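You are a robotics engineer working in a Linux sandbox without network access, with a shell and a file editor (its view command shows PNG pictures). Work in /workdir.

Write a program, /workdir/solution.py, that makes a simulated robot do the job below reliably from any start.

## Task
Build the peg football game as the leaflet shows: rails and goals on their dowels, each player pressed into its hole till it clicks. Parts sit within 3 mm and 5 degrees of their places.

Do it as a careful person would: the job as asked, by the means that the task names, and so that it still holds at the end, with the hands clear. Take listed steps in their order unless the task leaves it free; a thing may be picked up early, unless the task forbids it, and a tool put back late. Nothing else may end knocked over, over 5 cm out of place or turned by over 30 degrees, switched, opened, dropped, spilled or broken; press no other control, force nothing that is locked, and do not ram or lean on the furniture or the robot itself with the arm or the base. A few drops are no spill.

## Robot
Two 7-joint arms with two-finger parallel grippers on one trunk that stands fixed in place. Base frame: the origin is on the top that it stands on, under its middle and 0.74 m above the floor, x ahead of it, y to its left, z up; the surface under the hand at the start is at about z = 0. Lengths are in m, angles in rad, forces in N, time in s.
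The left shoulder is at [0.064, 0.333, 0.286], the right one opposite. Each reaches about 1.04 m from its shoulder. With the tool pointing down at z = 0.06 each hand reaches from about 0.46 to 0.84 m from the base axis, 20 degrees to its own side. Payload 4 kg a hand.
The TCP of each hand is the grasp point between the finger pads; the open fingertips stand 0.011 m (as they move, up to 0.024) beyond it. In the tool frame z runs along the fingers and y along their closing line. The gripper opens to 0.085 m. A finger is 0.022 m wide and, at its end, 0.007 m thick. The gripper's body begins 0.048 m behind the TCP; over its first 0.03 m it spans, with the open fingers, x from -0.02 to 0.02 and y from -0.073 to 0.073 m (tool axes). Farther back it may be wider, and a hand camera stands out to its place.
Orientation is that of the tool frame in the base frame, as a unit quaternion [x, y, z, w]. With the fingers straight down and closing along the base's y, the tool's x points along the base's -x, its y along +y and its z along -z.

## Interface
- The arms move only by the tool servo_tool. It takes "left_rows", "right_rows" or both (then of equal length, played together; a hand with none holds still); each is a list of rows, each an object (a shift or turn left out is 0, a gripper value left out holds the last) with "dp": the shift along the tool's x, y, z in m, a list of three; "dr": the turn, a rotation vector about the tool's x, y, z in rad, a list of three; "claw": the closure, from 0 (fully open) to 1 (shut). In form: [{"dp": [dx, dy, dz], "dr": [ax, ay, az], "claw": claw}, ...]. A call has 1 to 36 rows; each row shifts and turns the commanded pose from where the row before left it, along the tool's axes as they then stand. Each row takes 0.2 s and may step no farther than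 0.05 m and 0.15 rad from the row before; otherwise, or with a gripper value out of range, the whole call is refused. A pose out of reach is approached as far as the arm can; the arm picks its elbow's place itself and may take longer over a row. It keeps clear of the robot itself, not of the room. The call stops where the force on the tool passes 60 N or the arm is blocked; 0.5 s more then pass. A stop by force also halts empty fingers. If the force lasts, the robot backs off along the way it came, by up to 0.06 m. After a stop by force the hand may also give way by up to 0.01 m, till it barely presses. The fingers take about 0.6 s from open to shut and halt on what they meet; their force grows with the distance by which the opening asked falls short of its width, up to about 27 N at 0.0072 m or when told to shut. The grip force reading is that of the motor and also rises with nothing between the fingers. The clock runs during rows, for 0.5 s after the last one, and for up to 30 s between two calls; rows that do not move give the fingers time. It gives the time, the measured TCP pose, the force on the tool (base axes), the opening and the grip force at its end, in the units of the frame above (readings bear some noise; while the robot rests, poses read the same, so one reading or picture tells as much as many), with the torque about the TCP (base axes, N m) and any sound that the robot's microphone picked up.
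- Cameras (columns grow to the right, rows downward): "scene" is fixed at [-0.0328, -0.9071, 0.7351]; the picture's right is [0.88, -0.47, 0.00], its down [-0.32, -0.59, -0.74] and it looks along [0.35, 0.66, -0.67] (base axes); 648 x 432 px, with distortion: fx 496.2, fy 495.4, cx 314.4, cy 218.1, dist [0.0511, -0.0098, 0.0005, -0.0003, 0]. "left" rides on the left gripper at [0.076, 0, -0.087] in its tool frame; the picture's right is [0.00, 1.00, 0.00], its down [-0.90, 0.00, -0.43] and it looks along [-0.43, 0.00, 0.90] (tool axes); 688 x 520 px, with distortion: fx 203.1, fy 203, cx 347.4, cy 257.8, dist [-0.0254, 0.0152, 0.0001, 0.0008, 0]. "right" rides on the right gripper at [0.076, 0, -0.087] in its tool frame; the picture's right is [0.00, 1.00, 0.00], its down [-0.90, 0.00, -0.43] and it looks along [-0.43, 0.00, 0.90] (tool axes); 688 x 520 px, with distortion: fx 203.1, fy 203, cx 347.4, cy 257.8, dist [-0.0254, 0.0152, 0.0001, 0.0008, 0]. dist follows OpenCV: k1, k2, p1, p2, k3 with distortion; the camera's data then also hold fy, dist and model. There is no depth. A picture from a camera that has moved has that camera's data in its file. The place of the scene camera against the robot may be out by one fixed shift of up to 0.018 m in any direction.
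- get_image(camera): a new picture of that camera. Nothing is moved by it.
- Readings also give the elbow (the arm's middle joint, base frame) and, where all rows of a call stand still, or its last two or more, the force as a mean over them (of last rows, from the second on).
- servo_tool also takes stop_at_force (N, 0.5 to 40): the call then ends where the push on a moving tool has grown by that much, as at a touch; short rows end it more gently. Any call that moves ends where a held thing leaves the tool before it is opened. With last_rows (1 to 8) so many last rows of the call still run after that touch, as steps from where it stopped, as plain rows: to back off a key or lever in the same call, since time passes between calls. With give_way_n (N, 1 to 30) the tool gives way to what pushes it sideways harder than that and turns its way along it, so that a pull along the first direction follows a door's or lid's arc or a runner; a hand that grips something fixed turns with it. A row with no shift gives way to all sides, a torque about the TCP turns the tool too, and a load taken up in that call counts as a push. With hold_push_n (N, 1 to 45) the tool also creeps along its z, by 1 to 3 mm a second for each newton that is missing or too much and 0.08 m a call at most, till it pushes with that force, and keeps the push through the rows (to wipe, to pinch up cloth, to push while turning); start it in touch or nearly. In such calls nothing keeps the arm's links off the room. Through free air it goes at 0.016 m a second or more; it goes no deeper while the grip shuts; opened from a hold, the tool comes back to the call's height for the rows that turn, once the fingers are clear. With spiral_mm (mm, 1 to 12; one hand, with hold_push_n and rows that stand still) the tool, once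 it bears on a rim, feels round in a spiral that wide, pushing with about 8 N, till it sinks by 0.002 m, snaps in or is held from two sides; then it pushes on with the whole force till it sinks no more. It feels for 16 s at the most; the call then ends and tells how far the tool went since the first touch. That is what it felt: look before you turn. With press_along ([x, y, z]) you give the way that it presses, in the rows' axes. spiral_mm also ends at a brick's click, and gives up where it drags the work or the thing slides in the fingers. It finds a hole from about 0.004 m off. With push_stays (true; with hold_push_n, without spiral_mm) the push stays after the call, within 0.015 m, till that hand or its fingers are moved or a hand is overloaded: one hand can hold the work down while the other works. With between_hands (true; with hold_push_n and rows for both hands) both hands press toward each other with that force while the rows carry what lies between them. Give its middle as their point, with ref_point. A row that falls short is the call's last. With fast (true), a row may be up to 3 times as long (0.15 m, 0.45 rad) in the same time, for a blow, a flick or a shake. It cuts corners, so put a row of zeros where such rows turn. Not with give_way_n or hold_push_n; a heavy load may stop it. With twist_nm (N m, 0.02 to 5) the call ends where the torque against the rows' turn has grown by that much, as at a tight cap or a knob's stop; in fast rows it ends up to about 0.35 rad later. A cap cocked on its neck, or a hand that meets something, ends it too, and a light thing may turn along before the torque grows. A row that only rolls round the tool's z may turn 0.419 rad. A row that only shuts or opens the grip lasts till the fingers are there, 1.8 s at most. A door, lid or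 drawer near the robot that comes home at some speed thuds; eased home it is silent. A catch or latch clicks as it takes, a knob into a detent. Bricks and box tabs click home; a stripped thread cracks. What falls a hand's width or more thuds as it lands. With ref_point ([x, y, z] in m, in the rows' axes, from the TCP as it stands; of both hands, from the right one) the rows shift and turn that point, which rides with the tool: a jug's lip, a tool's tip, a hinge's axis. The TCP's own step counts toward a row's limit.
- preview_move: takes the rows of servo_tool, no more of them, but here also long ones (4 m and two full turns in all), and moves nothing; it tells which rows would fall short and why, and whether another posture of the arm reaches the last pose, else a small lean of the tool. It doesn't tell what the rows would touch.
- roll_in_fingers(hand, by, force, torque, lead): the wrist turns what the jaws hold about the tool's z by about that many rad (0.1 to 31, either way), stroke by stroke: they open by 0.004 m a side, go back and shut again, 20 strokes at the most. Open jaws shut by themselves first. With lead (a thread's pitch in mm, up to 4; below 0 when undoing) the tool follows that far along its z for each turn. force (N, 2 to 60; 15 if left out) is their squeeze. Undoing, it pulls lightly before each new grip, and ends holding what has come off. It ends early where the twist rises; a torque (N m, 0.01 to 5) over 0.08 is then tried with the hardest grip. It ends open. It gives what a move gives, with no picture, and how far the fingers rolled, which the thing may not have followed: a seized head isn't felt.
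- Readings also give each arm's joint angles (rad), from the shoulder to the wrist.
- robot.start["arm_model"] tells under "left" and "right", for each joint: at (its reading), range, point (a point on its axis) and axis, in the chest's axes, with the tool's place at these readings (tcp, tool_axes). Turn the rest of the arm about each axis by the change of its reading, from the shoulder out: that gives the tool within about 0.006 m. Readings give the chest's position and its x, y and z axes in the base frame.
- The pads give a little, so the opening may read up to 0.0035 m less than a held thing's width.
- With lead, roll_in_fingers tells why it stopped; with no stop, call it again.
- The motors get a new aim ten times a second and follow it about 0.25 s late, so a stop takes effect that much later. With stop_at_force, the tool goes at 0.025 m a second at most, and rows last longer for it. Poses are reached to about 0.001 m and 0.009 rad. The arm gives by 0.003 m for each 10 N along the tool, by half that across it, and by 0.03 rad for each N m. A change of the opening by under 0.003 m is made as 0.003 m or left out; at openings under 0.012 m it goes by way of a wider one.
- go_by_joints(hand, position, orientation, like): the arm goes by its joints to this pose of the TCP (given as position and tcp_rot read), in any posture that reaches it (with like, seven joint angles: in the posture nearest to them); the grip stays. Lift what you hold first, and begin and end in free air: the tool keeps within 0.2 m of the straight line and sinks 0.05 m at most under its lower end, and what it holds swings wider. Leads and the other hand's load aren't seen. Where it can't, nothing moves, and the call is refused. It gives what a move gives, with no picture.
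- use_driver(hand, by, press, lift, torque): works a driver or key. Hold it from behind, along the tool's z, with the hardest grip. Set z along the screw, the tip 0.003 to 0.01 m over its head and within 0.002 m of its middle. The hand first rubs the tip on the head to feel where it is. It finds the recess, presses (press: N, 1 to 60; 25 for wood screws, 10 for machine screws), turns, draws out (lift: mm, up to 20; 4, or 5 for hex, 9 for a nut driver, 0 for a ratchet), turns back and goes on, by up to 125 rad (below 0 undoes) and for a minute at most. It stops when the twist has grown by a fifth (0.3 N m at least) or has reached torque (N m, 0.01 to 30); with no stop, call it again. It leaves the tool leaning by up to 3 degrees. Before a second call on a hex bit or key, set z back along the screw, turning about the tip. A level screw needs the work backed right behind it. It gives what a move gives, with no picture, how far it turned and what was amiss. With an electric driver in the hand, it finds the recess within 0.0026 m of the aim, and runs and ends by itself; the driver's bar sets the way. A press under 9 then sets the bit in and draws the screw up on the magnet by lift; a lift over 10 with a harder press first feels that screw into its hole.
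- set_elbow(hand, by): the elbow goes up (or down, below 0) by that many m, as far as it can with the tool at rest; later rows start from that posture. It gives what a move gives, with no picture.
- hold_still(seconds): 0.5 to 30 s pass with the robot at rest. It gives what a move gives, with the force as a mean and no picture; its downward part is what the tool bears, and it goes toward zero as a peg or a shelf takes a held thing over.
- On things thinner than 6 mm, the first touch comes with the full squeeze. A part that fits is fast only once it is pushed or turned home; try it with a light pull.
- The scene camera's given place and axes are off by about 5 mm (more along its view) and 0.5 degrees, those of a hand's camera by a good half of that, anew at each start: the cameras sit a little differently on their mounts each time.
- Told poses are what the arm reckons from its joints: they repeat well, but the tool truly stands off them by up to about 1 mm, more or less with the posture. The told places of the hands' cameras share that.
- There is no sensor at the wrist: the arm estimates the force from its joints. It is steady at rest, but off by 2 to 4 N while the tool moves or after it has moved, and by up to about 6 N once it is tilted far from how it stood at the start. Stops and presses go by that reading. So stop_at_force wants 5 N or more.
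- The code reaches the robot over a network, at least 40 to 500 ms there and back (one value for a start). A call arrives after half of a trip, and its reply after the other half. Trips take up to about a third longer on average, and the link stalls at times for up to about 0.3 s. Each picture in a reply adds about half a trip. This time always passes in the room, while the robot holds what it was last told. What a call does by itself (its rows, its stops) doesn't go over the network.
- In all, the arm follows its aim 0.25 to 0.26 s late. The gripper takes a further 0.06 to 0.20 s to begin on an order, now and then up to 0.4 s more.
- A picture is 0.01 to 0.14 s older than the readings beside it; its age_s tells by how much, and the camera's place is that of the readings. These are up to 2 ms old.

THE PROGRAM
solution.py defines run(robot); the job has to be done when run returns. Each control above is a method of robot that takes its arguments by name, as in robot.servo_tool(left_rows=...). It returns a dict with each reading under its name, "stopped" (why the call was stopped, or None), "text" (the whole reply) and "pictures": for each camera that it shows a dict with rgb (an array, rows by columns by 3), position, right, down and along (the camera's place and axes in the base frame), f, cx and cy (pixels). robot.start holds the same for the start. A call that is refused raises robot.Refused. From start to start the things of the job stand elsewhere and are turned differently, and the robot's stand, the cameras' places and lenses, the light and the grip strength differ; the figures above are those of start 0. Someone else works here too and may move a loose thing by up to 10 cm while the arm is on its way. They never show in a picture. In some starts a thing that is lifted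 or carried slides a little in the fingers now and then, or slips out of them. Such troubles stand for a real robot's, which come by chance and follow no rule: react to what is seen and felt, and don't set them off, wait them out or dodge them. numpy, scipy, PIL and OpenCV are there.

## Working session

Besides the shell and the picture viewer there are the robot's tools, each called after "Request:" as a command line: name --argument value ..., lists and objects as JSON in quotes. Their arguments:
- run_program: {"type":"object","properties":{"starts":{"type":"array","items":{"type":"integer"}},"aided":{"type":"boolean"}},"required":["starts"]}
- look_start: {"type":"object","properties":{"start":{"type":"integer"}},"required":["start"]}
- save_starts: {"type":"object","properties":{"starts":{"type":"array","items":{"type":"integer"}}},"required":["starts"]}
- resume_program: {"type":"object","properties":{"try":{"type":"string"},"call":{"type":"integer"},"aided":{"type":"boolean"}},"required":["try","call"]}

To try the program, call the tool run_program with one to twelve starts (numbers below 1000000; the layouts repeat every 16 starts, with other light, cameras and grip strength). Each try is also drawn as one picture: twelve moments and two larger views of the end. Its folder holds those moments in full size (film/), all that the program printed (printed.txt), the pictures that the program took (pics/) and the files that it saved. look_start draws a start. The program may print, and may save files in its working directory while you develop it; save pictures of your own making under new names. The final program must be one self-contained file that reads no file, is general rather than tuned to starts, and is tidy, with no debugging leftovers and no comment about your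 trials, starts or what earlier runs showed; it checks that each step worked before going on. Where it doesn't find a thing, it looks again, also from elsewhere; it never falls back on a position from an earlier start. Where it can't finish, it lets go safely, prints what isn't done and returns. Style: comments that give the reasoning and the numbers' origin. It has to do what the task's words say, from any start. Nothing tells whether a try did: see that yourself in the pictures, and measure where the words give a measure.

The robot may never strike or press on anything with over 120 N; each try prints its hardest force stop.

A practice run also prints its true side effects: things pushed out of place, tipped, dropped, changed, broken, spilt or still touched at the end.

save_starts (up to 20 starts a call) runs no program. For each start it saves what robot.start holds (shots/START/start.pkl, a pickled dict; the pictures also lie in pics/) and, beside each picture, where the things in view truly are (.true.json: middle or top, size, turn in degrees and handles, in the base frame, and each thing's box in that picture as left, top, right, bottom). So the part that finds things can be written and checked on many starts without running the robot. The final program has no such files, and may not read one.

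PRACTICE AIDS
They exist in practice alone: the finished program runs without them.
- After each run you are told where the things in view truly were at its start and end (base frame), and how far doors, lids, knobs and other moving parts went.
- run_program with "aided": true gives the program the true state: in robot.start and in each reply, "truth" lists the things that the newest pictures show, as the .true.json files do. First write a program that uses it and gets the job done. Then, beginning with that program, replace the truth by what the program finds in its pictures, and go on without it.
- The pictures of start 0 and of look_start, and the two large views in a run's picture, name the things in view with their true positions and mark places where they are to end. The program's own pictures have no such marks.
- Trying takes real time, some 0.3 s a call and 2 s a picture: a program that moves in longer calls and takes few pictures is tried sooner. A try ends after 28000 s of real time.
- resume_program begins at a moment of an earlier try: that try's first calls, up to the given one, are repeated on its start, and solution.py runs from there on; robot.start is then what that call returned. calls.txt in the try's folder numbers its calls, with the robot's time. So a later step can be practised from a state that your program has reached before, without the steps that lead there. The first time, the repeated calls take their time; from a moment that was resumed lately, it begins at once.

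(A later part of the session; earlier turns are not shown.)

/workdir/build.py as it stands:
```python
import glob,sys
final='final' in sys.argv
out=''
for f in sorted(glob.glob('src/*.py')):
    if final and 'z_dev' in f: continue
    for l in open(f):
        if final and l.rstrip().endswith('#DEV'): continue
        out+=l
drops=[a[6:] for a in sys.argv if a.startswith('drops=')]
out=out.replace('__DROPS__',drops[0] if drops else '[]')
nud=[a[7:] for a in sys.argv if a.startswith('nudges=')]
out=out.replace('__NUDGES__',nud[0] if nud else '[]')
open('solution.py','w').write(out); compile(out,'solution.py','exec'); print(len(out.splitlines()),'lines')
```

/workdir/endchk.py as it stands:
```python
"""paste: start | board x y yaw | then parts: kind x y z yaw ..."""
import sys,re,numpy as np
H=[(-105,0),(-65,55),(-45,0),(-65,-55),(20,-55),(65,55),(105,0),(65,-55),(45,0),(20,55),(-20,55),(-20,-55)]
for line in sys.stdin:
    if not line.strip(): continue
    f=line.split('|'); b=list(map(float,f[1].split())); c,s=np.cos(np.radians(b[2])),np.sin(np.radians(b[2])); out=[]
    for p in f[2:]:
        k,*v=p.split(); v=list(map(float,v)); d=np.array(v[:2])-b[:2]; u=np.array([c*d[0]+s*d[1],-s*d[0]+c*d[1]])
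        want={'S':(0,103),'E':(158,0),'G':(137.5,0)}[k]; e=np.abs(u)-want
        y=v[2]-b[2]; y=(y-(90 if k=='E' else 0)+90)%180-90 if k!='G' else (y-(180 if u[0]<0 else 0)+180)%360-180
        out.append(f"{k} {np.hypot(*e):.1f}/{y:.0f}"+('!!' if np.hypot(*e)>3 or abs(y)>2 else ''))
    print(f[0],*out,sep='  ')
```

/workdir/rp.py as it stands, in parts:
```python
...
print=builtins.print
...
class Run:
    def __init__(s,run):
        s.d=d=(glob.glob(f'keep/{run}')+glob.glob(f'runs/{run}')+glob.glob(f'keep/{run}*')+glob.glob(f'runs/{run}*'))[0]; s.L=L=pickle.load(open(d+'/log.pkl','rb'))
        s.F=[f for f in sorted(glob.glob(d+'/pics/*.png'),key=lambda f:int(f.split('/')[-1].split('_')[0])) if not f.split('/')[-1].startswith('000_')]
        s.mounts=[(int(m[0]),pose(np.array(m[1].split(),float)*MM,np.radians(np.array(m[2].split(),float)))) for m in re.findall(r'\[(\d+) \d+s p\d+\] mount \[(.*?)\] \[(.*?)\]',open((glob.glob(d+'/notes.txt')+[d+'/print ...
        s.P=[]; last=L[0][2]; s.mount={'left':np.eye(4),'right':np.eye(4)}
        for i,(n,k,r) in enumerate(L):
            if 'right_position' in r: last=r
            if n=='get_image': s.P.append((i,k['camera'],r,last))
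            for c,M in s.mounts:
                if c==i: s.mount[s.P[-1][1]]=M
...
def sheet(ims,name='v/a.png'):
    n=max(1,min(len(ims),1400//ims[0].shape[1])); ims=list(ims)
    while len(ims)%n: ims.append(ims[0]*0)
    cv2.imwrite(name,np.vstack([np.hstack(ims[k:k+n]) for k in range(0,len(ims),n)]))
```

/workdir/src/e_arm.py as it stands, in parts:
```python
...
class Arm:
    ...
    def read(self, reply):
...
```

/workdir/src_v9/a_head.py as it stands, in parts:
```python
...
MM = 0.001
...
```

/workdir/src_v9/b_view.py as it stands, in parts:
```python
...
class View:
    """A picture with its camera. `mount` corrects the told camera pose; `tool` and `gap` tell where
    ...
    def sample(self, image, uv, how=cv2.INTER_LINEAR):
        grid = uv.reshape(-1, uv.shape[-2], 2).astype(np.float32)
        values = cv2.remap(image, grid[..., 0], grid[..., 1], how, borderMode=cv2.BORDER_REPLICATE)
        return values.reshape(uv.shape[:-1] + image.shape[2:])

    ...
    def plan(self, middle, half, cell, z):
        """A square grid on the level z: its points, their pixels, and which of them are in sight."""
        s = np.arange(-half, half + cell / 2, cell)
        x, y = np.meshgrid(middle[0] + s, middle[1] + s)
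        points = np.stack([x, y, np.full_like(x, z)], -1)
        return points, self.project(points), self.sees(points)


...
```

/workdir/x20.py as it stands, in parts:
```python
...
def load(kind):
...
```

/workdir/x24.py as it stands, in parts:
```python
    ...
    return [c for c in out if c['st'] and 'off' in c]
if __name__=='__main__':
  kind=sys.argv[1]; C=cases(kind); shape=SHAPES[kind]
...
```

Request:
run_program --starts '[132,133,134,135,136,137,138,139,140,141,142,143]'

```text
start 132: the program ran to its end; ended at 824 s after 583 calls; force stops 0; side effects: none; picture: runs/030_start132/film.png
truly, at the start (base frame, m): football board middle [0.339, -0.199, 0.016], turned -87.0 degrees; long side rail middle [0.33, 0.182, 0.014], turned 0.0 degrees; short end rail middle [0.33, 0.085, 0.014], turned 0.0 degrees; goal middle [0.377, -0.51, 0.024], turned 0.0 degrees; long side rail middle [0.33, 0.134, 0.014], turned 0.0 degrees; short end rail middle [0.33, 0.033, 0.014], turned 0.0 degrees; goal middle [0.437, -0.51, 0.024], turned 0.0 degrees; red player middle [0.315, -0.588, 0.026], turned -90.0 degrees; red player middle [0.26, -0.588, 0.026], turned -90.0 degrees; red player middle [0.205, -0.536, 0.026], turned -90.0 degrees; red player middle [0.315, -0.536, 0.026], turned -90.0 degrees; red player middle [0.205, -0.432, 0.026], turned -90.0 degrees; red player middle [0.205, -0.484, 0.026], turned -90.0 degrees; blue player middle [0.26, -0.432, 0.026], turned -90.0 degrees; blue player middle [0.26, -0.536, 0.026], turned -90.0 degrees; blue player middle [0.315, -0.484, 0.026], turned -90.0 degrees
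truly, at the end (base frame, m): football board middle [0.339, -0.199, 0.016], turned -87.0 degrees; long side rail middle [0.441, -0.193, 0.031], turned 93.0 degrees; short end rail middle [0.348, -0.356, 0.031], turned 3.0 degrees; goal middle [0.331, -0.061, 0.041], turned 93.0 degrees; long side rail middle [0.236, -0.205, 0.031], turned 93.0 degrees; short end rail middle [0.329, -0.041, 0.031], turned 3.0 degrees; goal middle [0.347, -0.337, 0.041], turned -86.0 degrees; red player middle [0.332, -0.094, 0.033], turned 3.0 degrees; red player middle [0.336, -0.154, 0.033], turned -34.0 degrees; red player middle [0.28, -0.137, 0.033], turned 18.0 degrees; red player middle [0.39, -0.131, 0.033], turned -33.0 degrees; red player middle [0.397, -0.26, 0.034], turned 3.0 degrees; red player middle [0.285, -0.222, 0.032], turned -27.0 degrees; blue player middle [0.283, -0.182, 0.033], turned -12.0 degrees; blue player middle [0.288, -0.267, 0.033], turned -61.0 degrees; blue player middle [0.341, -0.244, 0.033], turned -41.0 degrees
the end rail at (158, 0) mm on the board: the end rail is not where it was
The game is built.

start 133: the program ran to its end; ended at 965 s after 559 calls; force stops 0; side effects: none; picture: runs/030_start133/film.png
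truly, at the start (base frame, m): football board middle [0.295, -0.162, 0.016], turned -176.0 degrees; long side rail middle [0.325, 0.179, 0.014], turned -2.0 degrees; short end rail middle [0.322, 0.083, 0.014], turned -2.0 degrees; goal middle [0.377, -0.497, 0.024], turned -1.0 degrees; long side rail middle [0.323, 0.131, 0.014], turned -2.0 degrees; short end rail middle [0.32, 0.03, 0.014], turned -2.0 degrees; goal middle [0.437, -0.497, 0.024], turned -1.0 degrees; red player middle [0.314, -0.574, 0.026], turned -91.0 degrees; red player middle [0.259, -0.574, 0.026], turned -91.0 degrees; red player middle [0.205, -0.521, 0.026], turned -91.0 degrees; red player middle [0.315, -0.522, 0.026], turned -91.0 degrees; red player middle [0.206, -0.417, 0.026], turned -91.0 degrees; red player middle [0.205, -0.469, 0.026], turned -91.0 degrees; blue player middle [0.261, -0.418, 0.026], turned -91.0 degrees; blue player middle [0.26, -0.522, 0.026], turned -91.0 degrees; blue player middle [0.315, -0.47, 0.026], turned -91.0 degrees
truly, at the end (base frame, m): football board middle [0.295, -0.162, 0.016], turned -176.0 degrees; long side rail middle [0.301, -0.264, 0.031], turned 3.0 degrees; short end rail middle [0.137, -0.172, 0.031], turned 94.0 degrees; goal middle [0.432, -0.152, 0.041], turned 4.0 degrees; long side rail middle [0.288, -0.059, 0.031], turned 4.0 degrees; short end rail middle [0.452, -0.151, 0.031], turned -86.0 degrees; goal middle [0.157, -0.17, 0.041], turned -176.0 degrees; red player middle [0.4, -0.155, 0.034], turned -12.0 degrees; red player middle [0.363, -0.212, 0.033], turned -27.0 degrees; red player middle [0.356, -0.103, 0.033], turned 2.0 degrees; red player middle [0.34, -0.159, 0.033], turned -27.0 degrees; red player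 middle [0.233, -0.221, 0.033], turned -26.0 degrees; red player middle [0.271, -0.108, 0.033], turned 3.0 degrees; blue player middle [0.311, -0.106, 0.032], turned -12.0 degrees; blue player middle [0.25, -0.164, 0.034], turned -12.0 degrees; blue player middle [0.226, -0.111, 0.033], turned -11.0 degrees
The game is built.

start 134: the program ran to its end; ended at 792 s after 583 calls; force stops 0; side effects: none; picture: runs/030_start134/film.png
truly, at the start (base frame, m): football board middle [0.326, -0.203, 0.016], turned -89.0 degrees; long side rail middle [0.297, 0.184, 0.014], turned 4.0 degrees; short end rail middle [0.304, 0.088, 0.014], turned 4.0 degrees; goal middle [0.376, -0.504, 0.024], turned -2.0 degrees; long side rail middle [0.301, 0.137, 0.014], turned 4.0 degrees; short end rail middle [0.308, 0.036, 0.014], turned 4.0 degrees; goal middle [0.436, -0.507, 0.024], turned -2.0 degrees; red player middle [0.311, -0.58, 0.026], turned -92.0 degrees; red player middle [0.256, -0.578, 0.026], turned -92.0 degrees; red player middle [0.203, -0.524, 0.026], turned -92.0 degrees; red player middle [0.313, -0.528, 0.026], turned -92.0 degrees; red player middle [0.207, -0.42, 0.026], turned -92.0 degrees; red player middle [0.205, -0.472, 0.026], turned -92.0 degrees; blue player middle [0.262, -0.422, 0.026], turned -92.0 degrees; blue player middle [0.258, -0.526, 0.026], turned -92.0 degrees; blue player middle [0.315, -0.476, 0.026], turned -92.0 degrees
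truly, at the end (base frame, m): football board middle [0.326, -0.203, 0.016], turned -89.0 degrees; long side rail middle [0.428, -0.2, 0.031], turned 91.0 degrees; short end rail middle [0.33, -0.361, 0.031], turned 1.0 degrees; goal middle [0.323, -0.065, 0.041], turned 91.0 degrees; long side rail middle [0.223, -0.206, 0.031], turned 91.0 degrees; short end rail middle [0.321, -0.045, 0.031], turned 2.0 degrees; goal middle [0.329, -0.341, 0.041], turned -89.0 degrees; red player middle [0.323, -0.098, 0.034], turned -1.0 degrees; red player middle [0.379, -0.137, 0.034], turned -16.0 degrees; red player middle [0.269, -0.14, 0.033], turned 15.0 degrees; red player middle [0.325, -0.158, 0.034], turned -16.0 degrees; red player middle [0.382, -0.267, 0.033], turned 15.0 degrees; red player middle [0.271, -0.225, 0.033], turned -16.0 degrees; blue player middle [0.27, -0.184, 0.034], turned -15.0 degrees; blue player middle [0.273, -0.27, 0.033], turned -47.0 degrees; blue player middle [0.328, -0.308, 0.033], turned -60.0 degrees
the end rail at (158, 0) mm on the board: the end rail is not where it was
The game is built.

start 135: the program ran to its end; ended at 697 s after 579 calls; force stops 0; side effects: none; picture: runs/030_start135/film.png
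truly, at the start (base frame, m): football board middle [0.287, -0.199, 0.016], turned 77.0 degrees; long side rail middle [0.33, 0.182, 0.014], turned 0.0 degrees; short end rail middle [0.33, 0.085, 0.014], turned 0.0 degrees; goal middle [0.377, -0.51, 0.024], turned 0.0 degrees; long side rail middle [0.33, 0.134, 0.014], turned 0.0 degrees; short end rail middle [0.33, 0.033, 0.014], turned 0.0 degrees; goal middle [0.437, -0.51, 0.024], turned 0.0 degrees; red player middle [0.315, -0.588, 0.026], turned -90.0 degrees; red player middle [0.26, -0.588, 0.026], turned -90.0 degrees; red player middle [0.205, -0.536, 0.026], turned -90.0 degrees; red player middle [0.315, -0.536, 0.026], turned -90.0 degrees; red player middle [0.205, -0.432, 0.026], turned -90.0 degrees; red player middle [0.205, -0.484, 0.026], turned -90.0 degrees; blue player middle [0.26, -0.432, 0.026], turned -90.0 degrees; blue player middle [0.26, -0.536, 0.026], turned -90.0 degrees; blue player middle [0.315, -0.484, 0.026], turned -90.0 degrees
truly, at the end (base frame, m): football board middle [0.287, -0.199, 0.016], turned 77.0 degrees; long side rail middle [0.187, -0.176, 0.031], turned 77.0 degrees; short end rail middle [0.322, -0.045, 0.031], turned -13.0 degrees; goal middle [0.318, -0.065, 0.041], turned 77.0 degrees; long side rail middle [0.388, -0.222, 0.031], turned 77.0 degrees; short end rail middle [0.251, -0.353, 0.031], turned -13.0 degrees; goal middle [0.256, -0.333, 0.041], turned -103.0 degrees; red player middle [0.263, -0.301, 0.033], turned -42.0 degrees; red player middle [0.345, -0.192, 0.034], turned -13.0 degrees; red player middle [0.277, -0.243, 0.033], turned -14.0 degrees; red player middle [0.326, -0.275, 0.033], turned -29.0 degrees; red player middle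 [0.248, -0.123, 0.033], turned -13.0 degrees; red player middle [0.219, -0.25, 0.033], turned -13.0 degrees; blue player middle [0.336, -0.231, 0.033], turned -26.0 degrees; blue player middle [0.297, -0.155, 0.033], turned -13.0 degrees; blue player middle [0.31, -0.097, 0.033], turned -13.0 degrees
the goal at (-137.5, 0) mm on the board: the goal faces the other way
The game is built.

start 136: the program ran to its end; ended at 791 s after 453 calls; force stops 0; side effects: none; picture: runs/030_start136/film.png
truly, at the start (base frame, m): football board middle [0.297, -0.198, 0.016], turned -85.0 degrees; long side rail middle [0.324, 0.179, 0.014], turned 1.0 degrees; short end rail middle [0.326, 0.082, 0.014], turned 1.0 degrees; goal middle [0.377, -0.51, 0.024], turned 0.0 degrees; long side rail middle [0.325, 0.131, 0.014], turned 1.0 degrees; short end rail middle [0.327, 0.03, 0.014], turned 1.0 degrees; goal middle [0.437, -0.51, 0.024], turned 0.0 degrees; red player middle [0.315, -0.588, 0.026], turned -90.0 degrees; red player middle [0.26, -0.588, 0.026], turned -90.0 degrees; red player middle [0.205, -0.536, 0.026], turned -90.0 degrees; red player middle [0.315, -0.536, 0.026], turned -90.0 degrees; red player middle [0.205, -0.432, 0.026], turned -90.0 degrees; red player middle [0.205, -0.484, 0.026], turned -90.0 degrees; blue player middle [0.26, -0.432, 0.026], turned -90.0 degrees; blue player middle [0.26, -0.536, 0.026], turned -90.0 degrees; blue player middle [0.315, -0.484, 0.026], turned -90.0 degrees
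truly, at the end (base frame, m): football board middle [0.297, -0.198, 0.016], turned -85.0 degrees; long side rail middle [0.324, 0.179, 0.014], turned 1.0 degrees; short end rail middle [0.326, 0.082, 0.014], turned 1.0 degrees; goal middle [0.377, -0.51, 0.024], turned 0.0 degrees; long side rail middle [0.325, 0.131, 0.014], turned 1.0 degrees; short end rail middle [0.327, 0.03, 0.014], turned 1.0 degrees; goal middle [0.437, -0.51, 0.024], turned 0.0 degrees; red player middle [0.392, -0.013, 0.007], turned 96.0 degrees; red player middle [0.346, -0.128, 0.033], turned -10.0 degrees; red player middle [0.244, -0.223, 0.034], turned 5.0 degrees; red player middle [0.288, -0.093, 0.034], turned 5.0 degrees; red player middle [0.237, -0.138, 0.034], turned -25.0 degrees; red player middle [0.293, -0.153, 0.033], turned -11.0 degrees; blue player middle [0.26, -0.432, 0.026], turned -90.0 degrees; blue player middle [0.26, -0.536, 0.026], turned -90.0 degrees; blue player middle [0.315, -0.484, 0.026], turned -90.0 degrees
ed player next to it is not where it was
the red player at (65, 55) mm on the board: the red player had to be pushed to where it can be gripped
the red player at (65, 55) mm on the board: the red player had to be pushed to where it can be gripped
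the red player at (65, 55) mm on the board: the red player had to be pushed to where it can be gripped
the red player at (65, 55) mm on the board: the red player had to be pushed to where it can be gripped
the red player at (65, 55) mm on the board: the red player had to be pushed to where it can be gripped
the red player at (65, 55) mm on the board: the red player had to be pushed to where it can be gripped
the red player at (65, 55) mm on the board: the red player had to be pushed to where it can be gripped
the red player at (65, 55) mm on the board: the red player had to be pushed to where it can be gripped
the red player at (65, 55) mm on the board: no grip reaches both the part and its place
the red player at (65, 55) mm on the board: no grip reaches both the part and its place
the red player at (65, 55) mm on the board: no grip reaches both the part and its place
the red player at (65, 55) mm on the board: no grip reaches both the part and its place
the red player at (65, 55) mm on the board: no grip reaches both the part and its place
the red player at (65, 55) mm on the board: no grip reaches both the part and its place
the red player at (65, 55) mm on the board: no grip reaches both the part and its place
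the red player at (65, 55) mm on the board: no grip reaches both the part and its place
the red player at (65, 55) mm on the board: no grip reaches both the part and its place
the red player at (65, 55) mm on the board: no grip reaches both the part and its place
the red player at (65, 55) mm on the board: no grip reaches both the part and its place
the red player at (65, 55) mm on the board: no grip reaches both the part and its place
Not done: the red player at (65, 55) mm on the board; the blue player at (105, 0) mm on the board; the blue player at (65, -55) mm on the board; the blue player at (45, 0) mm on the board; the blue player at (20, 55) mm on the board; the blue player at (-20, 55) mm on the board; the blue player at (-20, -55) mm on the board; the goal at (-137.5, 0) mm on the board; the goal at (137.5, 0) mm on the board; the end rail at (-158, 0) mm on the board; the end rail at (158, 0) mm on the board; the side rail at (0, -103) mm on the board; the side rail at (0, 103) mm on the board

start 137: the program ran to its end; ended at 686 s after 595 calls; force stops 0; side effects: none; picture: runs/030_start137/film.png
truly, at the start (base frame, m): football board middle [0.282, -0.153, 0.016], turned 172.0 degrees; long side rail middle [0.33, 0.182, 0.014], turned 0.0 degrees; short end rail middle [0.372, 0.085, 0.014], turned -1.0 degrees; goal middle [0.377, -0.51, 0.024], turned 0.0 degrees; long side rail middle [0.33, 0.134, 0.014], turned 0.0 degrees; short end rail middle [0.33, 0.033, 0.014], turned 0.0 degrees; goal middle [0.437, -0.51, 0.024], turned 0.0 degrees; red player middle [0.315, -0.588, 0.026], turned -90.0 degrees; red player middle [0.26, -0.588, 0.026], turned -90.0 degrees; red player middle [0.205, -0.536, 0.026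], turned -90.0 degrees; red player middle [0.315, -0.536, 0.026], turned -90.0 degrees; red player middle [0.205, -0.432, 0.026], turned -90.0 degrees; red player middle [0.205, -0.484, 0.026], turned -90.0 degrees; blue player middle [0.26, -0.432, 0.026], turned -90.0 degrees; blue player middle [0.26, -0.536, 0.026], turned -90.0 degrees; blue player middle [0.315, -0.484, 0.026], turned -90.0 degrees
truly, at the end (base frame, m): football board middle [0.282, -0.153, 0.016], turned 172.0 degrees; long side rail middle [0.267, -0.255, 0.031], turned -9.0 degrees; short end rail middle [0.439, -0.176, 0.031], turned 81.0 degrees; goal middle [0.419, -0.173, 0.041], turned -9.0 degrees; long side rail middle [0.298, -0.051, 0.031], turned -8.0 degrees; short end rail middle [0.126, -0.13, 0.031], turned 82.0 degrees; goal middle [0.146, -0.132, 0.041], turned 171.0 degrees; red player middle [0.386, -0.168, 0.033], turned -24.0 degrees; red player middle [0.327, -0.159, 0.033], turned -8.0 degrees; red player middle [0.355, -0.108, 0.033], turned 5.0 degrees; red player middle [0.339, -0.217, 0.033], turned -24.0 degrees; red player middle [0.21, -0.197, 0.033], turned -23.0 degrees; red player middle [0.271, -0.095, 0.033], turned 6.0 degrees; blue player middle [0.31, -0.101, 0.033], turned -21.0 degrees; blue player middle [0.238, -0.146, 0.033], turned 6.0 degrees; blue player middle [0.226, -0.089, 0.033], turned -24.0 degrees
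The game is built.

start 138: the program ran to its end; ended at 783 s after 656 calls; force stops 0; side effects: none; picture: runs/030_start138/film.png
truly, at the start (base frame, m): football board middle [0.256, 0.038, 0.016], turned -2.0 degrees; long side rail middle [0.305, 0.47, 0.014], turned -4.0 degrees; short end rail middle [0.298, 0.373, 0.014], turned -4.0 degrees; goal middle [0.377, -0.21, 0.024], turned 0.0 degrees; long side rail middle [0.301, 0.422, 0.014], turned -4.0 degrees; short end rail middle [0.294, 0.321, 0.014], turned -4.0 degrees; goal middle [0.437, -0.21, 0.024], turned 0.0 degrees; red player middle [0.315, -0.288, 0.026], turned -90.0 degrees; red player middle [0.26, -0.288, 0.026], turned -90.0 degrees; red player middle [0.205, -0.236, 0.026], turned -90.0 degrees; red player middle [0.315, -0.236, 0.026], turned -90.0 degrees; red player middle [0.205, -0.132, 0.026], turned -90.0 degrees; red player middle [0.205, -0.184, 0.026], turned -90.0 degrees; blue player middle [0.26, -0.132, 0.026], turned -90.0 degrees; blue player middle [0.26, -0.236, 0.026], turned -90.0 degrees; blue player middle [0.315, -0.184, 0.026], turned -90.0 degrees
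truly, at the end (base frame, m): football board middle [0.256, 0.038, 0.016], turned -3.0 degrees; long side rail middle [0.252, -0.065, 0.031], turned -2.0 degrees; short end rail middle [0.415, 0.031, 0.031], turned -93.0 degrees; goal middle [0.119, 0.044, 0.041], turned 177.0 degrees; long side rail middle [0.261, 0.14, 0.031], turned -3.0 degrees; short end rail middle [0.099, 0.044, 0.031], turned -93.0 degrees; goal middle [0.394, 0.032, 0.041], turned -3.0 degrees; red player middle [0.211, 0.04, 0.034], turned -32.0 degrees; red player middle [0.274, -0.018, 0.033], turned -47.0 degrees; red player middle [0.324, 0.09, 0.033], turned -63.0 degrees; red player middle [0.152, 0.042, 0.033], turned -32.0 degrees; red player middle [0.194, 0.096, 0.033], turned -76.0 degrees; red player middle [0.189, -0.014, 0.033], turned -63.0 degrees; blue player middle [0.301, 0.036, 0.032], turned -78.0 degrees; blue player middle [0.239, 0.094, 0.033], turned -77.0 degrees; blue player middle [0.361, 0.033, 0.033], turned -63.0 degrees
The game is built.

start 139: the program ran to its end; ended at 910 s after 578 calls; force stops 0; side effects: none; picture: runs/030_start139/film.png
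truly, at the start (base frame, m): football board middle [0.261, 0.076, 0.016], turned -179.0 degrees; long side rail middle [0.296, 0.488, 0.014], turned 0.0 degrees; short end rail middle [0.296, 0.392, 0.014], turned 0.0 degrees; goal middle [0.377, -0.21, 0.024], turned 0.0 degrees; long side rail middle [0.296, 0.44, 0.014], turned 0.0 degrees; short end rail middle [0.296, 0.339, 0.014], turned 0.0 degrees; goal middle [0.437, -0.21, 0.024], turned 0.0 degrees; red player middle [0.315, -0.288, 0.026], turned -90.0 degrees; red player middle [0.26, -0.288, 0.026], turned -90.0 degrees; red player middle [0.205, -0.236, 0.026], turned -90.0 degrees; red player middle [0.315, -0.236, 0.026], turned -90.0 degrees; red player middle [0.205, -0.132, 0.026], turned -90.0 degrees; red player middle [0.205, -0.184, 0.026], turned -90.0 degrees; blue player middle [0.26, -0.132, 0.026], turned -90.0 degrees; blue player middle [0.26, -0.236, 0.026], turned -90.0 degrees; blue player middle [0.315, -0.184, 0.026], turned -90.0 degrees
truly, at the end (base frame, m): football board middle [0.261, 0.076, 0.016], turned -178.0 degrees; long side rail middle [0.263, -0.026, 0.031], turned 1.0 degrees; short end rail middle [0.418, 0.08, 0.031], turned 92.0 degrees; goal middle [0.399, 0.08, 0.041], turned 1.0 degrees; long side rail middle [0.258, 0.179, 0.031], turned 1.0 degrees; short end rail middle [0.103, 0.073, 0.031], turned -89.0 degrees; goal middle [0.123, 0.073, 0.041], turned -179.0 degrees; red player middle [0.306, 0.078, 0.033], turned -43.0 degrees; red player middle [0.239, 0.131, 0.033], turned -43.0 degrees; red player middle [0.197, 0.02, 0.033], turned -59.0 degrees; red player middle [0.366, 0.079, 0.032], turned -58.0 degrees; red player middle [0.327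, 0.023, 0.033], turned -103.0 degrees; red player middle [0.324, 0.133, 0.033], turned -73.0 degrees; blue player middle [0.216, 0.075, 0.033], turned -74.0 degrees; blue player middle [0.282, 0.022, 0.033], turned -74.0 degrees; blue player middle [0.156, 0.074, 0.033], turned -44.0 degrees
The game is built.

start 140: the program ran to its end; ended at 776 s after 567 calls; force stops 0; side effects: none; picture: runs/030_start140/film.png
truly, at the start (base frame, m): football board middle [0.333, -0.191, 0.016], turned -85.0 degrees; long side rail middle [0.33, 0.182, 0.014], turned 0.0 degrees; short end rail middle [0.33, 0.085, 0.014], turned 0.0 degrees; goal middle [0.377, -0.51, 0.024], turned 0.0 degrees; long side rail middle [0.33, 0.134, 0.014], turned 0.0 degrees; short end rail middle [0.33, 0.033, 0.014], turned 0.0 degrees; goal middle [0.437, -0.51, 0.024], turned 0.0 degrees; red player middle [0.315, -0.588, 0.026], turned -90.0 degrees; red player middle [0.26, -0.588, 0.026], turned -90.0 degrees; red player middle [0.205, -0.536, 0.026], turned -90.0 degrees; red player middle [0.315, -0.536, 0.026], turned -90.0 degrees; red player middle [0.205, -0.432, 0.026], turned -90.0 degrees; red player middle [0.205, -0.484, 0.026], turned -90.0 degrees; blue player middle [0.26, -0.432, 0.026], turned -90.0 degrees; blue player middle [0.26, -0.536, 0.026], turned -90.0 degrees; blue player middle [0.315, -0.484, 0.026], turned -90.0 degrees
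truly, at the end (base frame, m): football board middle [0.333, -0.191, 0.016], turned -85.0 degrees; long side rail middle [0.435, -0.183, 0.031], turned 95.0 degrees; short end rail middle [0.346, -0.348, 0.031], turned 5.0 degrees; goal middle [0.321, -0.053, 0.041], turned 94.0 degrees; long side rail middle [0.23, -0.199, 0.031], turned 95.0 degrees; short end rail middle [0.32, -0.033, 0.031], turned 4.0 degrees; goal middle [0.343, -0.328, 0.041], turned -85.0 degrees; red player middle [0.324, -0.086, 0.032], turned 5.0 degrees; red player middle [0.329, -0.146, 0.033], turned -11.0 degrees; red player middle [0.393, -0.251, 0.032], turned -26.0 degrees; red player middle [0.382, -0.122, 0.034], turned -10.0 degrees; red player middle [0.28, -0.215, 0.033], turned -26.0 degrees; red player middle [0.273, -0.13, 0.033], turned 5.0 degrees; blue player middle [0.276, -0.175, 0.033], turned -10.0 degrees; blue player middle [0.336, -0.236, 0.032], turned -25.0 degrees; blue player middle [0.341, -0.295, 0.033], turned -52.0 degrees
the red player at (-65, -55) mm on the board: the red player next to it is not where it was
the goal at (-137.5, 0) mm on the board: the goal is not where it was
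The game is built.

start 141: the program ran to its end; ended at 663 s after 572 calls; force stops 0; side effects: none; picture: runs/030_start141/film.png
truly, at the start (base frame, m): football board middle [0.287, -0.194, 0.016], turned -92.0 degrees; long side rail middle [0.33, 0.182, 0.014], turned 0.0 degrees; short end rail middle [0.33, 0.085, 0.014], turned 0.0 degrees; goal middle [0.377, -0.502, 0.024], turned 1.0 degrees; long side rail middle [0.33, 0.134, 0.014], turned 0.0 degrees; short end rail middle [0.33, 0.033, 0.014], turned 0.0 degrees; goal middle [0.437, -0.501, 0.024], turned 1.0 degrees; red player middle [0.317, -0.581, 0.026], turned -89.0 degrees; red player middle [0.262, -0.583, 0.026], turned -89.0 degrees; red player middle [0.205, -0.532, 0.026], turned -89.0 degrees; red player middle [0.315, -0.529, 0.026], turned -89.0 degrees; red player middle [0.203, -0.428, 0.026], turned -89.0 degrees; red player middle [0.204, -0.48, 0.026], turned -89.0 degrees; blue player middle [0.258, -0.427, 0.026], turned -89.0 degrees; blue player middle [0.26, -0.531, 0.026], turned -89.0 degrees; blue player middle [0.314, -0.477, 0.026], turned -89.0 degrees
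truly, at the end (base frame, m): football board middle [0.286, -0.193, 0.016], turned -91.0 degrees; long side rail middle [0.389, -0.196, 0.031], turned 89.0 degrees; short end rail middle [0.281, -0.351, 0.031], turned -1.0 degrees; goal middle [0.289, -0.055, 0.041], turned 89.0 degrees; long side rail middle [0.183, -0.191, 0.031], turned 89.0 degrees; short end rail middle [0.289, -0.035, 0.031], turned -1.0 degrees; goal middle [0.282, -0.331, 0.041], turned -91.0 degrees; red player middle [0.288, -0.088, 0.034], turned 0.0 degrees; red player middle [0.342, -0.129, 0.033], turned -15.0 degrees; red player middle [0.287, -0.148, 0.033], turned 0.0 degrees; red player middle [0.339, -0.259, 0.033], turned -44.0 degrees; red player middle [0.23, -0.212, 0.033], turned -14.0 degrees; blue player middle [0.231, -0.172, 0.033], turned -15.0 degrees; blue player middle [0.285, -0.238, 0.033], turned -15.0 degrees; blue player middle [0.283, -0.298, 0.033], turned -44.0 degrees; blue player middle [0.341, -0.174, 0.033], turned -14.0 degrees
The game is built.

start 142: the program ran to its end; ended at 876 s after 623 calls; force stops 0; side effects: none; picture: runs/030_start142/film.png
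truly, at the start (base frame, m): football board middle [0.313, -0.191, 0.016], turned -89.0 degrees; long side rail middle [0.326, 0.179, 0.014], turned 0.0 degrees; short end rail middle [0.326, 0.082, 0.014], turned 0.0 degrees; goal middle [0.377, -0.51, 0.024], turned 0.0 degrees; long side rail middle [0.326, 0.131, 0.014], turned 0.0 degrees; short end rail middle [0.325, 0.03, 0.014], turned 0.0 degrees; goal middle [0.437, -0.51, 0.024], turned 0.0 degrees; red player middle [0.315, -0.588, 0.026], turned -90.0 degrees; red player middle [0.26, -0.588, 0.026], turned -90.0 degrees; red player middle [0.205, -0.536, 0.026], turned -90.0 degrees; red player middle [0.315, -0.536, 0.026], turned -90.0 degrees; red player middle [0.205, -0.432, 0.026], turned -90.0 degrees; red player middle [0.205, -0.484, 0.026], turned -90.0 degrees; blue player middle [0.26, -0.432, 0.026], turned -90.0 degrees; blue player middle [0.26, -0.536, 0.026], turned -90.0 degrees; blue player middle [0.315, -0.484, 0.026], turned -90.0 degrees
truly, at the end (base frame, m): football board middle [0.312, -0.191, 0.016], turned -89.0 degrees; long side rail middle [0.415, -0.189, 0.031], turned 91.0 degrees; short end rail middle [0.314, -0.349, 0.031], turned 1.0 degrees; goal middle [0.31, -0.053, 0.041], turned 91.0 degrees; long side rail middle [0.209, -0.192, 0.031], turned 91.0 degrees; short end rail middle [0.31, -0.033, 0.031], turned 1.0 degrees; goal middle [0.314, -0.329, 0.041], turned -89.0 degrees; red player middle [0.311, -0.086, 0.033], turned -17.0 degrees; red player middle [0.312, -0.146, 0.033], turned -14.0 degrees; red player middle [0.256, -0.127, 0.032], turned 8.0 degrees; red player middle [0.366, -0.125, 0.033], turned -14.0 degrees; red player middle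 [0.368, -0.255, 0.034], turned -43.0 degrees; red player middle [0.258, -0.212, 0.032], turned -14.0 degrees; blue player middle [0.257, -0.172, 0.032], turned -14.0 degrees; blue player middle [0.314, -0.296, 0.033], turned -44.0 degrees; blue player middle [0.313, -0.236, 0.033], turned -40.0 degrees
the red player at (-65, -55) mm on the board: the right hand was stopped: stopped in row 18 (right hand): the held thing left the tool; the commanded pose is now the measured one
The game is built.

start 143: the program ran to its end; ended at 687 s after 575 calls; force stops 0; side effects: none; picture: runs/030_start143/film.png
truly, at the start (base frame, m): football board middle [0.288, -0.208, 0.016], turned -83.0 degrees; long side rail middle [0.318, 0.18, 0.014], turned 0.0 degrees; short end rail middle [0.318, 0.084, 0.014], turned 0.0 degrees; goal middle [0.377, -0.51, 0.024], turned 0.0 degrees; long side rail middle [0.318, 0.132, 0.014], turned 0.0 degrees; short end rail middle [0.318, 0.031, 0.014], turned 0.0 degrees; goal middle [0.437, -0.51, 0.024], turned 0.0 degrees; red player middle [0.315, -0.588, 0.026], turned -90.0 degrees; red player middle [0.26, -0.588, 0.026], turned -90.0 degrees; red player middle [0.205, -0.536, 0.026], turned -90.0 degrees; red player middle [0.315, -0.536, 0.026], turned -90.0 degrees; red player middle [0.205, -0.432, 0.026], turned -90.0 degrees; red player middle [0.205, -0.484, 0.026], turned -90.0 degrees; blue player middle [0.26, -0.432, 0.026], turned -90.0 degrees; blue player middle [0.26, -0.536, 0.026], turned -90.0 degrees; blue player middle [0.315, -0.484, 0.026], turned -90.0 degrees
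truly, at the end (base frame, m): football board middle [0.288, -0.208, 0.016], turned -83.0 degrees; long side rail middle [0.39, -0.195, 0.031], turned 97.0 degrees; short end rail middle [0.308, -0.364, 0.031], turned 7.0 degrees; goal middle [0.271, -0.071, 0.041], turned 97.0 degrees; long side rail middle [0.186, -0.22, 0.031], turned 97.0 degrees; short end rail middle [0.269, -0.051, 0.031], turned 7.0 degrees; goal middle [0.306, -0.344, 0.041], turned -83.0 degrees; red player middle [0.275, -0.103, 0.033], turned 7.0 degrees; red player middle [0.283, -0.163, 0.033], turned -8.0 degrees; red player middle [0.226, -0.15, 0.033], turned 21.0 degrees; red player middle [0.335, -0.136, 0.033], turned 20.0 degrees; red player middle [0.351, -0.265, 0.033], turned -50.0 degrees; red player middle [0.236, -0.234, 0.033], turned -24.0 degrees; blue player middle [0.231, -0.195, 0.033], turned -8.0 degrees; blue player middle [0.242, -0.279, 0.033], turned -38.0 degrees; blue player middle [0.294, -0.252, 0.032], turned -38.0 degrees
The game is built.
```

```bash
cd /workdir; for d in runs/030_*; do cp -r $d keep/ ; done; cp solution.py final_030.py.txt; python3 endchk.py <<'E'
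132|339 -199 -87|S 441 -193 93|E 348 -356 3|G 331 -61 93|S 236 -205 93|E 329 -41 3|G 347 -337 -86
133|295 -162 -176|S 301 -264 3|E 137 -172 94|G 432 -152 4|S 288 -59 4|E 452 -151 -86|G 157 -170 -176
134|326 -203 -89|S 428 -200 91|E 330 -361 1|G 323 -65 91|S 223 -206 91|E 321 -45 2|G 329 -341 -89
135|287 -199 77|S 187 -176 77|E 322 -45 -13|G 318 -65 77|S 388 -222 77|E 251 -353 -13|G 256 -333 -103
137|282 -153 172|S 267 -255 -9|E 439 -176 81|G 419 -173 -9|S 298 -51 -8|E 126 -130 82|G 146 -132 171
138|256 38 -3|S 252 -65 -2|E 415 31 -93|G 119 44 177|S 261 140 -3|E 99 44 -93|G 394 32 -3
139|261 76 -178|S 263 -26 1|E 418 80 92|G 399 80 1|S 258 179 1|E 103 73 -89|G 123 73 -179
140|333 -191 -85|S 435 -183 95|E 346 -348 5|G 321 -53 94|S 230 -199 95|E 320 -33 4|G 343 -328 -85
141|286 -193 -91|S 389 -196 89|E 281 -351 -1|G 289 -55 89|S 183 -191 89|E 289 -35 -1|G 282 -331 -91
142|312 -191 -89|S 415 -189 91|E 314 -349 1|G 310 -53 91|S 209 -192 91|E 310 -33 1|G 314 -329 -89
143|288 -208 -83|S 390 -195 97|E 308 -364 7|G 271 -71 97|S 186 -220 97|E 269 -51 7|G 306 -344 -83
E
head -8 runs/030_start136/printed.txt | cut -c1-200; ls runs/030_start136/pics | wc -l; sed -n 1,5p runs/030_start136/calls.txt; grep -n get_image runs/030_start136/calls.txt | awk '{printf "%d:%s ", NR, $1}' | cut -c1-2000
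```

```text
132  S 1.1/0  E 1.1/0  G 1.1/0  S 0.6/0  E 1.7/0  G 1.1/1
133  S 1.4/-1  E 1.1/0  G 0.4/0  S 0.3/0  E 0.6/0  G 1.8/0
134  S 1.6/0  E 1.2/0  G 0.8/0  S 1.2/0  E 2.2/1  G 0.8/0
135  S 0.4/0  E 0.5/0  G 0.1/0  S 0.7/0  E 0.5/0  G 0.1/0
137  S 0.7/-1  E 1.1/-1  G 1.2/-1  S 1.7/0  E 1.1/0  G 1.9/-1
138  S 1.4/1  E 1.8/0  G 1.2/0  S 0.9/0  E 2.4/0  G 1.4/0
139  S 1.8/-1  E 1.8/0  G 1.0/-1  S 0.6/-1  E 2.5/-1  G 1.9/-1
140  S 1.2/0  E 0.9/0  G 1.0/-1  S 1.1/0  E 1.0/-1  G 2.0/0
141  S 1.2/0  E 2.2/0  G 0.8/0  S 0.2/0  E 0.2/0  G 1.7/0
142  S 0.2/0  E 0.8/0  G 0.7/0  S 0.8/0  E 0.8/0  G 0.7/0
143  S 0.5/0  E 1.1/0  G 0.6/0  S 0.6/0  E 0.3/0  G 1.3/0
the red player at (-105, 0) mm on the board: the right hand was stopped: stopped in row 15 (right hand): the held thing left the tool; the commanded pose is now the measured one
the red player at (-105, 0) mm on the board: the red player had to be pushed to where it can be gripped
the red player at (-105, 0) mm on the board: the red player had to be pushed to where it can be gripped
the red player at (-105, 0) mm on the board: the red player had to be pushed to where it can be gripped
the red player at (-45, 0) mm on the board: the red player next to it is not where it was
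the red player at (65, 55) mm on the board: the red player had to be pushed to where it can be gripped
the red player at (65, 55) mm on the board: the red player had to be pushed to where it can be gripped
the red player at (65, 55) mm on the board: the red player had to be pushed to where it can be gripped
218
1 10.4 s servo_tool
2 16.4 s servo_tool
3 16.5 s get_image
4 19.6 s servo_tool
5 19.7 s get_image
1:3:3 2:5:5 3:7:7 4:9:9 5:12:12 6:15:15 7:18:18 8:20:20 9:22:22 10:24:24 11:27:27 12:30:30 13:33:33 14:36:36 15:40:40 16:42:42 17:44:44 18:51:51 19:54:54 20:57:57 21:61:61 22:70:70 23:73:73 24:76:76 25:80:80 26:90:90 27:93:93 28:96:96 29:99:99 30:102:102 31:105:105 32:108:108 33:111:111 34:114:114 35:118:118 36:128:128 37:131:131 38:134:134 39:137:137 40:140:140 41:143:143 42:147:147 43:149:149 44:152:152 45:157:157 46:159:159 47:172:172 48:174:174 49:177:177 50:182:182 51:184:184 52:199:199 53:201:201 54:204:204 55:207:207 56:210:210 57:214:214 58:216:216 59:218:218 60:224:224 61:226:226 62:242:242 63:244:244 64:247:247 65:253:253 66:255:255 67:267:267 68:269:269 69:272:272 70:277:277 71:279:279 72:293:293 73:302:302 74:305:305 75:308:308 76:312:312 77:322:322 78:325:325 79:328:328 80:331:331 81:334:334 82:337:337 83:341:341 84:350:350 85:353:353 86:356:356 87:360:360 88:369:369 89:372:372 90:375:375 91:379:379 92:388:388 93:391:391 94:394:394 95:398:398 96:407:407 97:410:410 98:413:413 99:418:418 100:427:427 101:430:430 102:433:433 103:437:437 104:446:446 105:449:449 106:452:452 
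```

View /workdir/runs/030_start136/film.png

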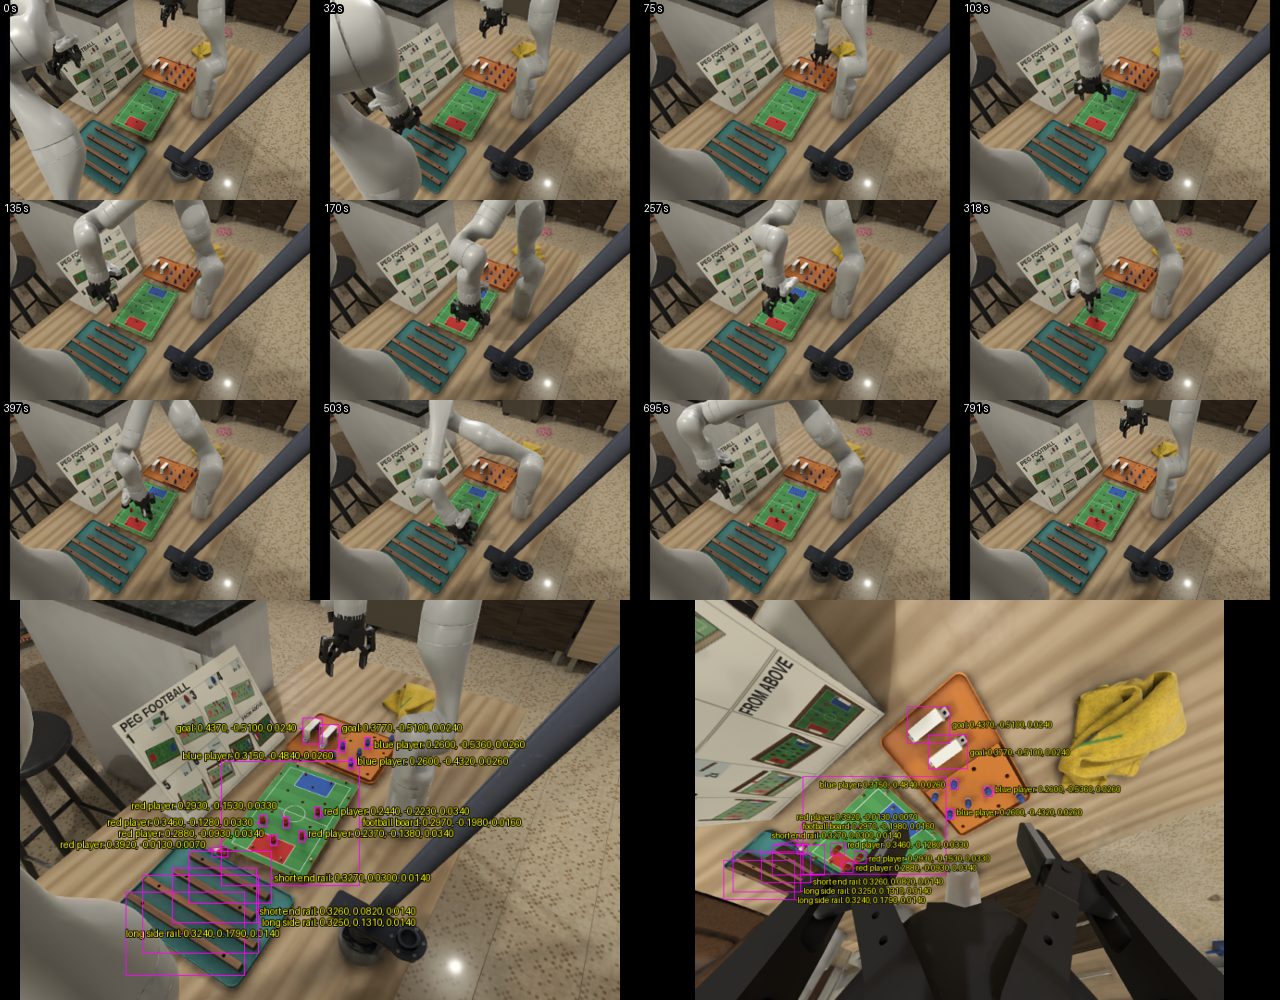

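```bash
cd /workdir && cat > x35.py <<'E'
from rp import *
d='keep/030_start136'
F=[f for f in sorted(glob.glob(d+'/pics/*.png'),key=lambda f:int(f.split('/')[-1].split('_')[0])) if not f.split('/')[-1].startswith('000_')]
def view(p):
    j=json.load(open(F[p-1][:-4]+'.json')); j['rgb']=cv2.imread(F[p-1])[...,::-1]; return View(j)
if __name__=='__main__':
    print(open(F[20][:-4]+'.json').read())
    ims=[]
    for p in (18,21,25,35,76,83,87,91,95,99,103,106):
        v=view(p); pts,uv,seen=v.plan((0.37,-0.013),0.085,0.5*MM,0.012); im=np.clip(255*(v.sample(v.rgb,uv,cv2.INTER_CUBIC)/255).clip(0)**0.7,0,255).astype(np.uint8)[::-1,:,::-1].copy(); cv2.putText(im,str(p),(4,16),0,0.5,(0,255,255),1); ims.append(im)
    sheet(ims)
E
python3 x35.py
```

```text
{"position": [0.3909, -0.0073, 0.2125], "right": [0.1265, -0.992, 0.0005], "down": [-0.8947, -0.114, 0.4319], "along": [-0.4284, -0.0551, -0.9019], "f": 203.1, "cx": 347.4, "cy": 257.8, "fy": 203.0, "dist": [-0.0254, 0.0152, 0.0001, 0.0008, 0], "model": "radial", "age_s": 0.024}
```

View /workdir/v/a.png

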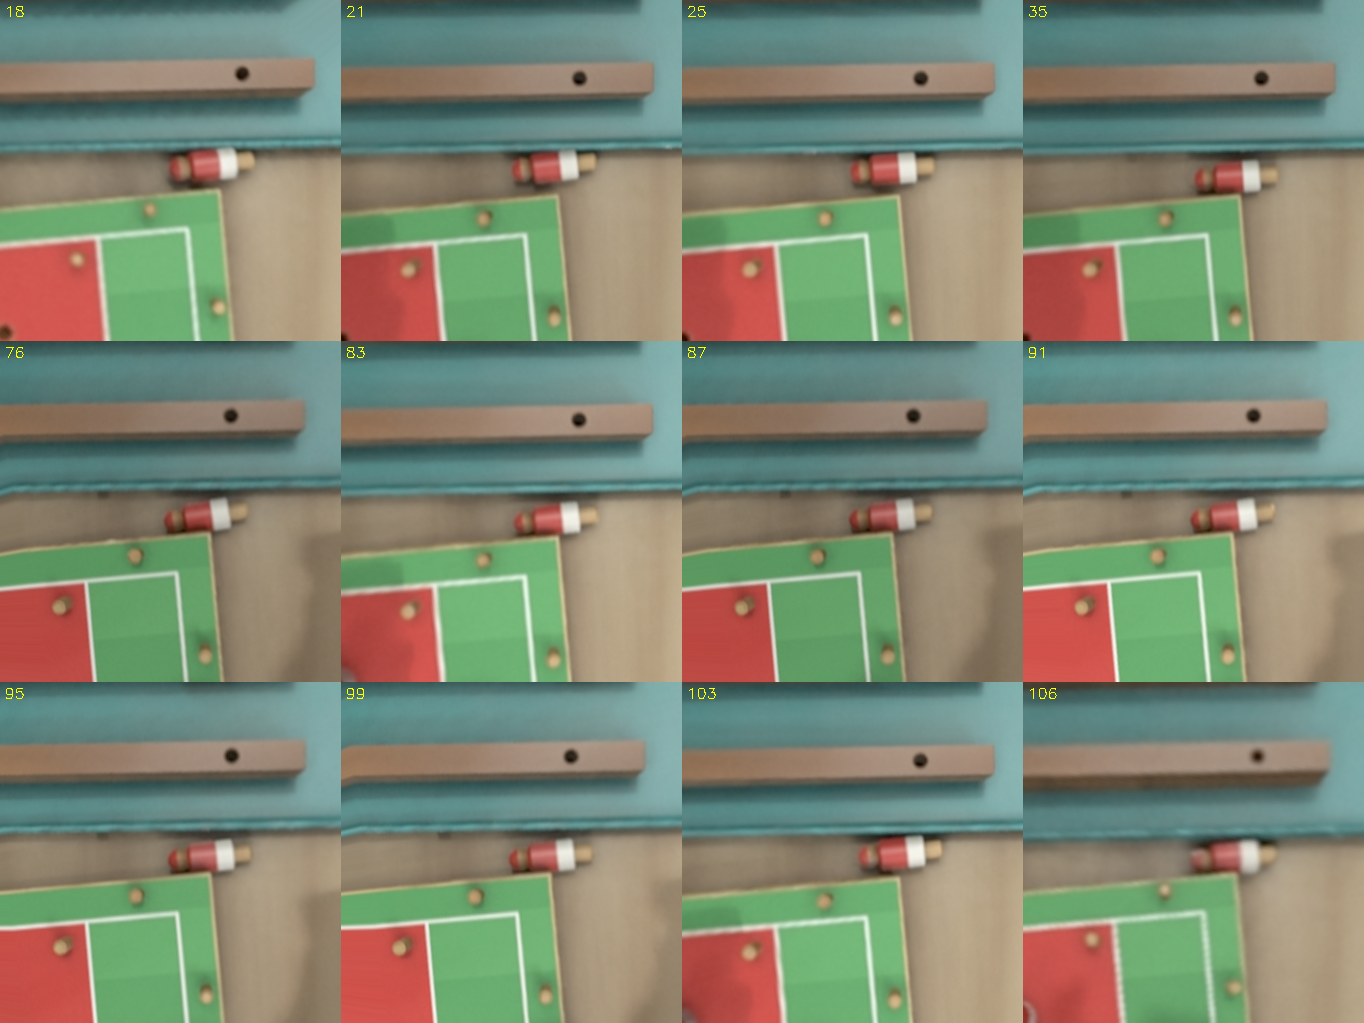

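```bash
cd /workdir && cp -r src src_v10 && python3 build.py
```

```text
2382 lines
```

Request:
run_program --starts '[136]'

```text
start 136: the program ran to its end; ended at 705 s after 586 calls; force stops 0; side effects: none; picture: runs/031_start136/film.png
truly, at the start (base frame, m): football board middle [0.297, -0.198, 0.016], turned -85.0 degrees; long side rail middle [0.324, 0.179, 0.014], turned 1.0 degrees; short end rail middle [0.326, 0.082, 0.014], turned 1.0 degrees; goal middle [0.377, -0.51, 0.024], turned 0.0 degrees; long side rail middle [0.325, 0.131, 0.014], turned 1.0 degrees; short end rail middle [0.327, 0.03, 0.014], turned 1.0 degrees; goal middle [0.437, -0.51, 0.024], turned 0.0 degrees; red player middle [0.315, -0.588, 0.026], turned -90.0 degrees; red player middle [0.26, -0.588, 0.026], turned -90.0 degrees; red player middle [0.205, -0.536, 0.026], turned -90.0 degrees; red player middle [0.315, -0.536, 0.026], turned -90.0 degrees; red player middle [0.205, -0.432, 0.026], turned -90.0 degrees; red player middle [0.205, -0.484, 0.026], turned -90.0 degrees; blue player middle [0.26, -0.432, 0.026], turned -90.0 degrees; blue player middle [0.26, -0.536, 0.026], turned -90.0 degrees; blue player middle [0.315, -0.484, 0.026], turned -90.0 degrees
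truly, at the end (base frame, m): football board middle [0.297, -0.198, 0.016], turned -85.0 degrees; long side rail middle [0.399, -0.188, 0.031], turned 95.0 degrees; short end rail middle [0.31, -0.355, 0.031], turned 5.0 degrees; goal middle [0.284, -0.061, 0.041], turned 95.0 degrees; long side rail middle [0.194, -0.207, 0.031], turned 95.0 degrees; short end rail middle [0.282, -0.04, 0.031], turned 5.0 degrees; goal middle [0.309, -0.335, 0.041], turned -85.0 degrees; red player middle [0.287, -0.093, 0.032], turned 5.0 degrees; red player middle [0.293, -0.153, 0.033], turned -10.0 degrees; red player middle [0.357, -0.258, 0.033], turned -10.0 degrees; red player middle [0.345, -0.128, 0.032], turned -10.0 degrees; red player middle [0.244, -0.223, 0.033], turned -25.0 degrees; red player middle [0.236, -0.138, 0.033], turned 5.0 degrees; blue player middle [0.301, -0.243, 0.033], turned -36.0 degrees; blue player middle [0.306, -0.302, 0.033], turned -40.0 degrees; blue player middle [0.248, -0.268, 0.033], turned -55.0 degrees
[122] the red player at (-65, -55) mm on the board: the red player next to it is not where it was
[586] The game is built.
```

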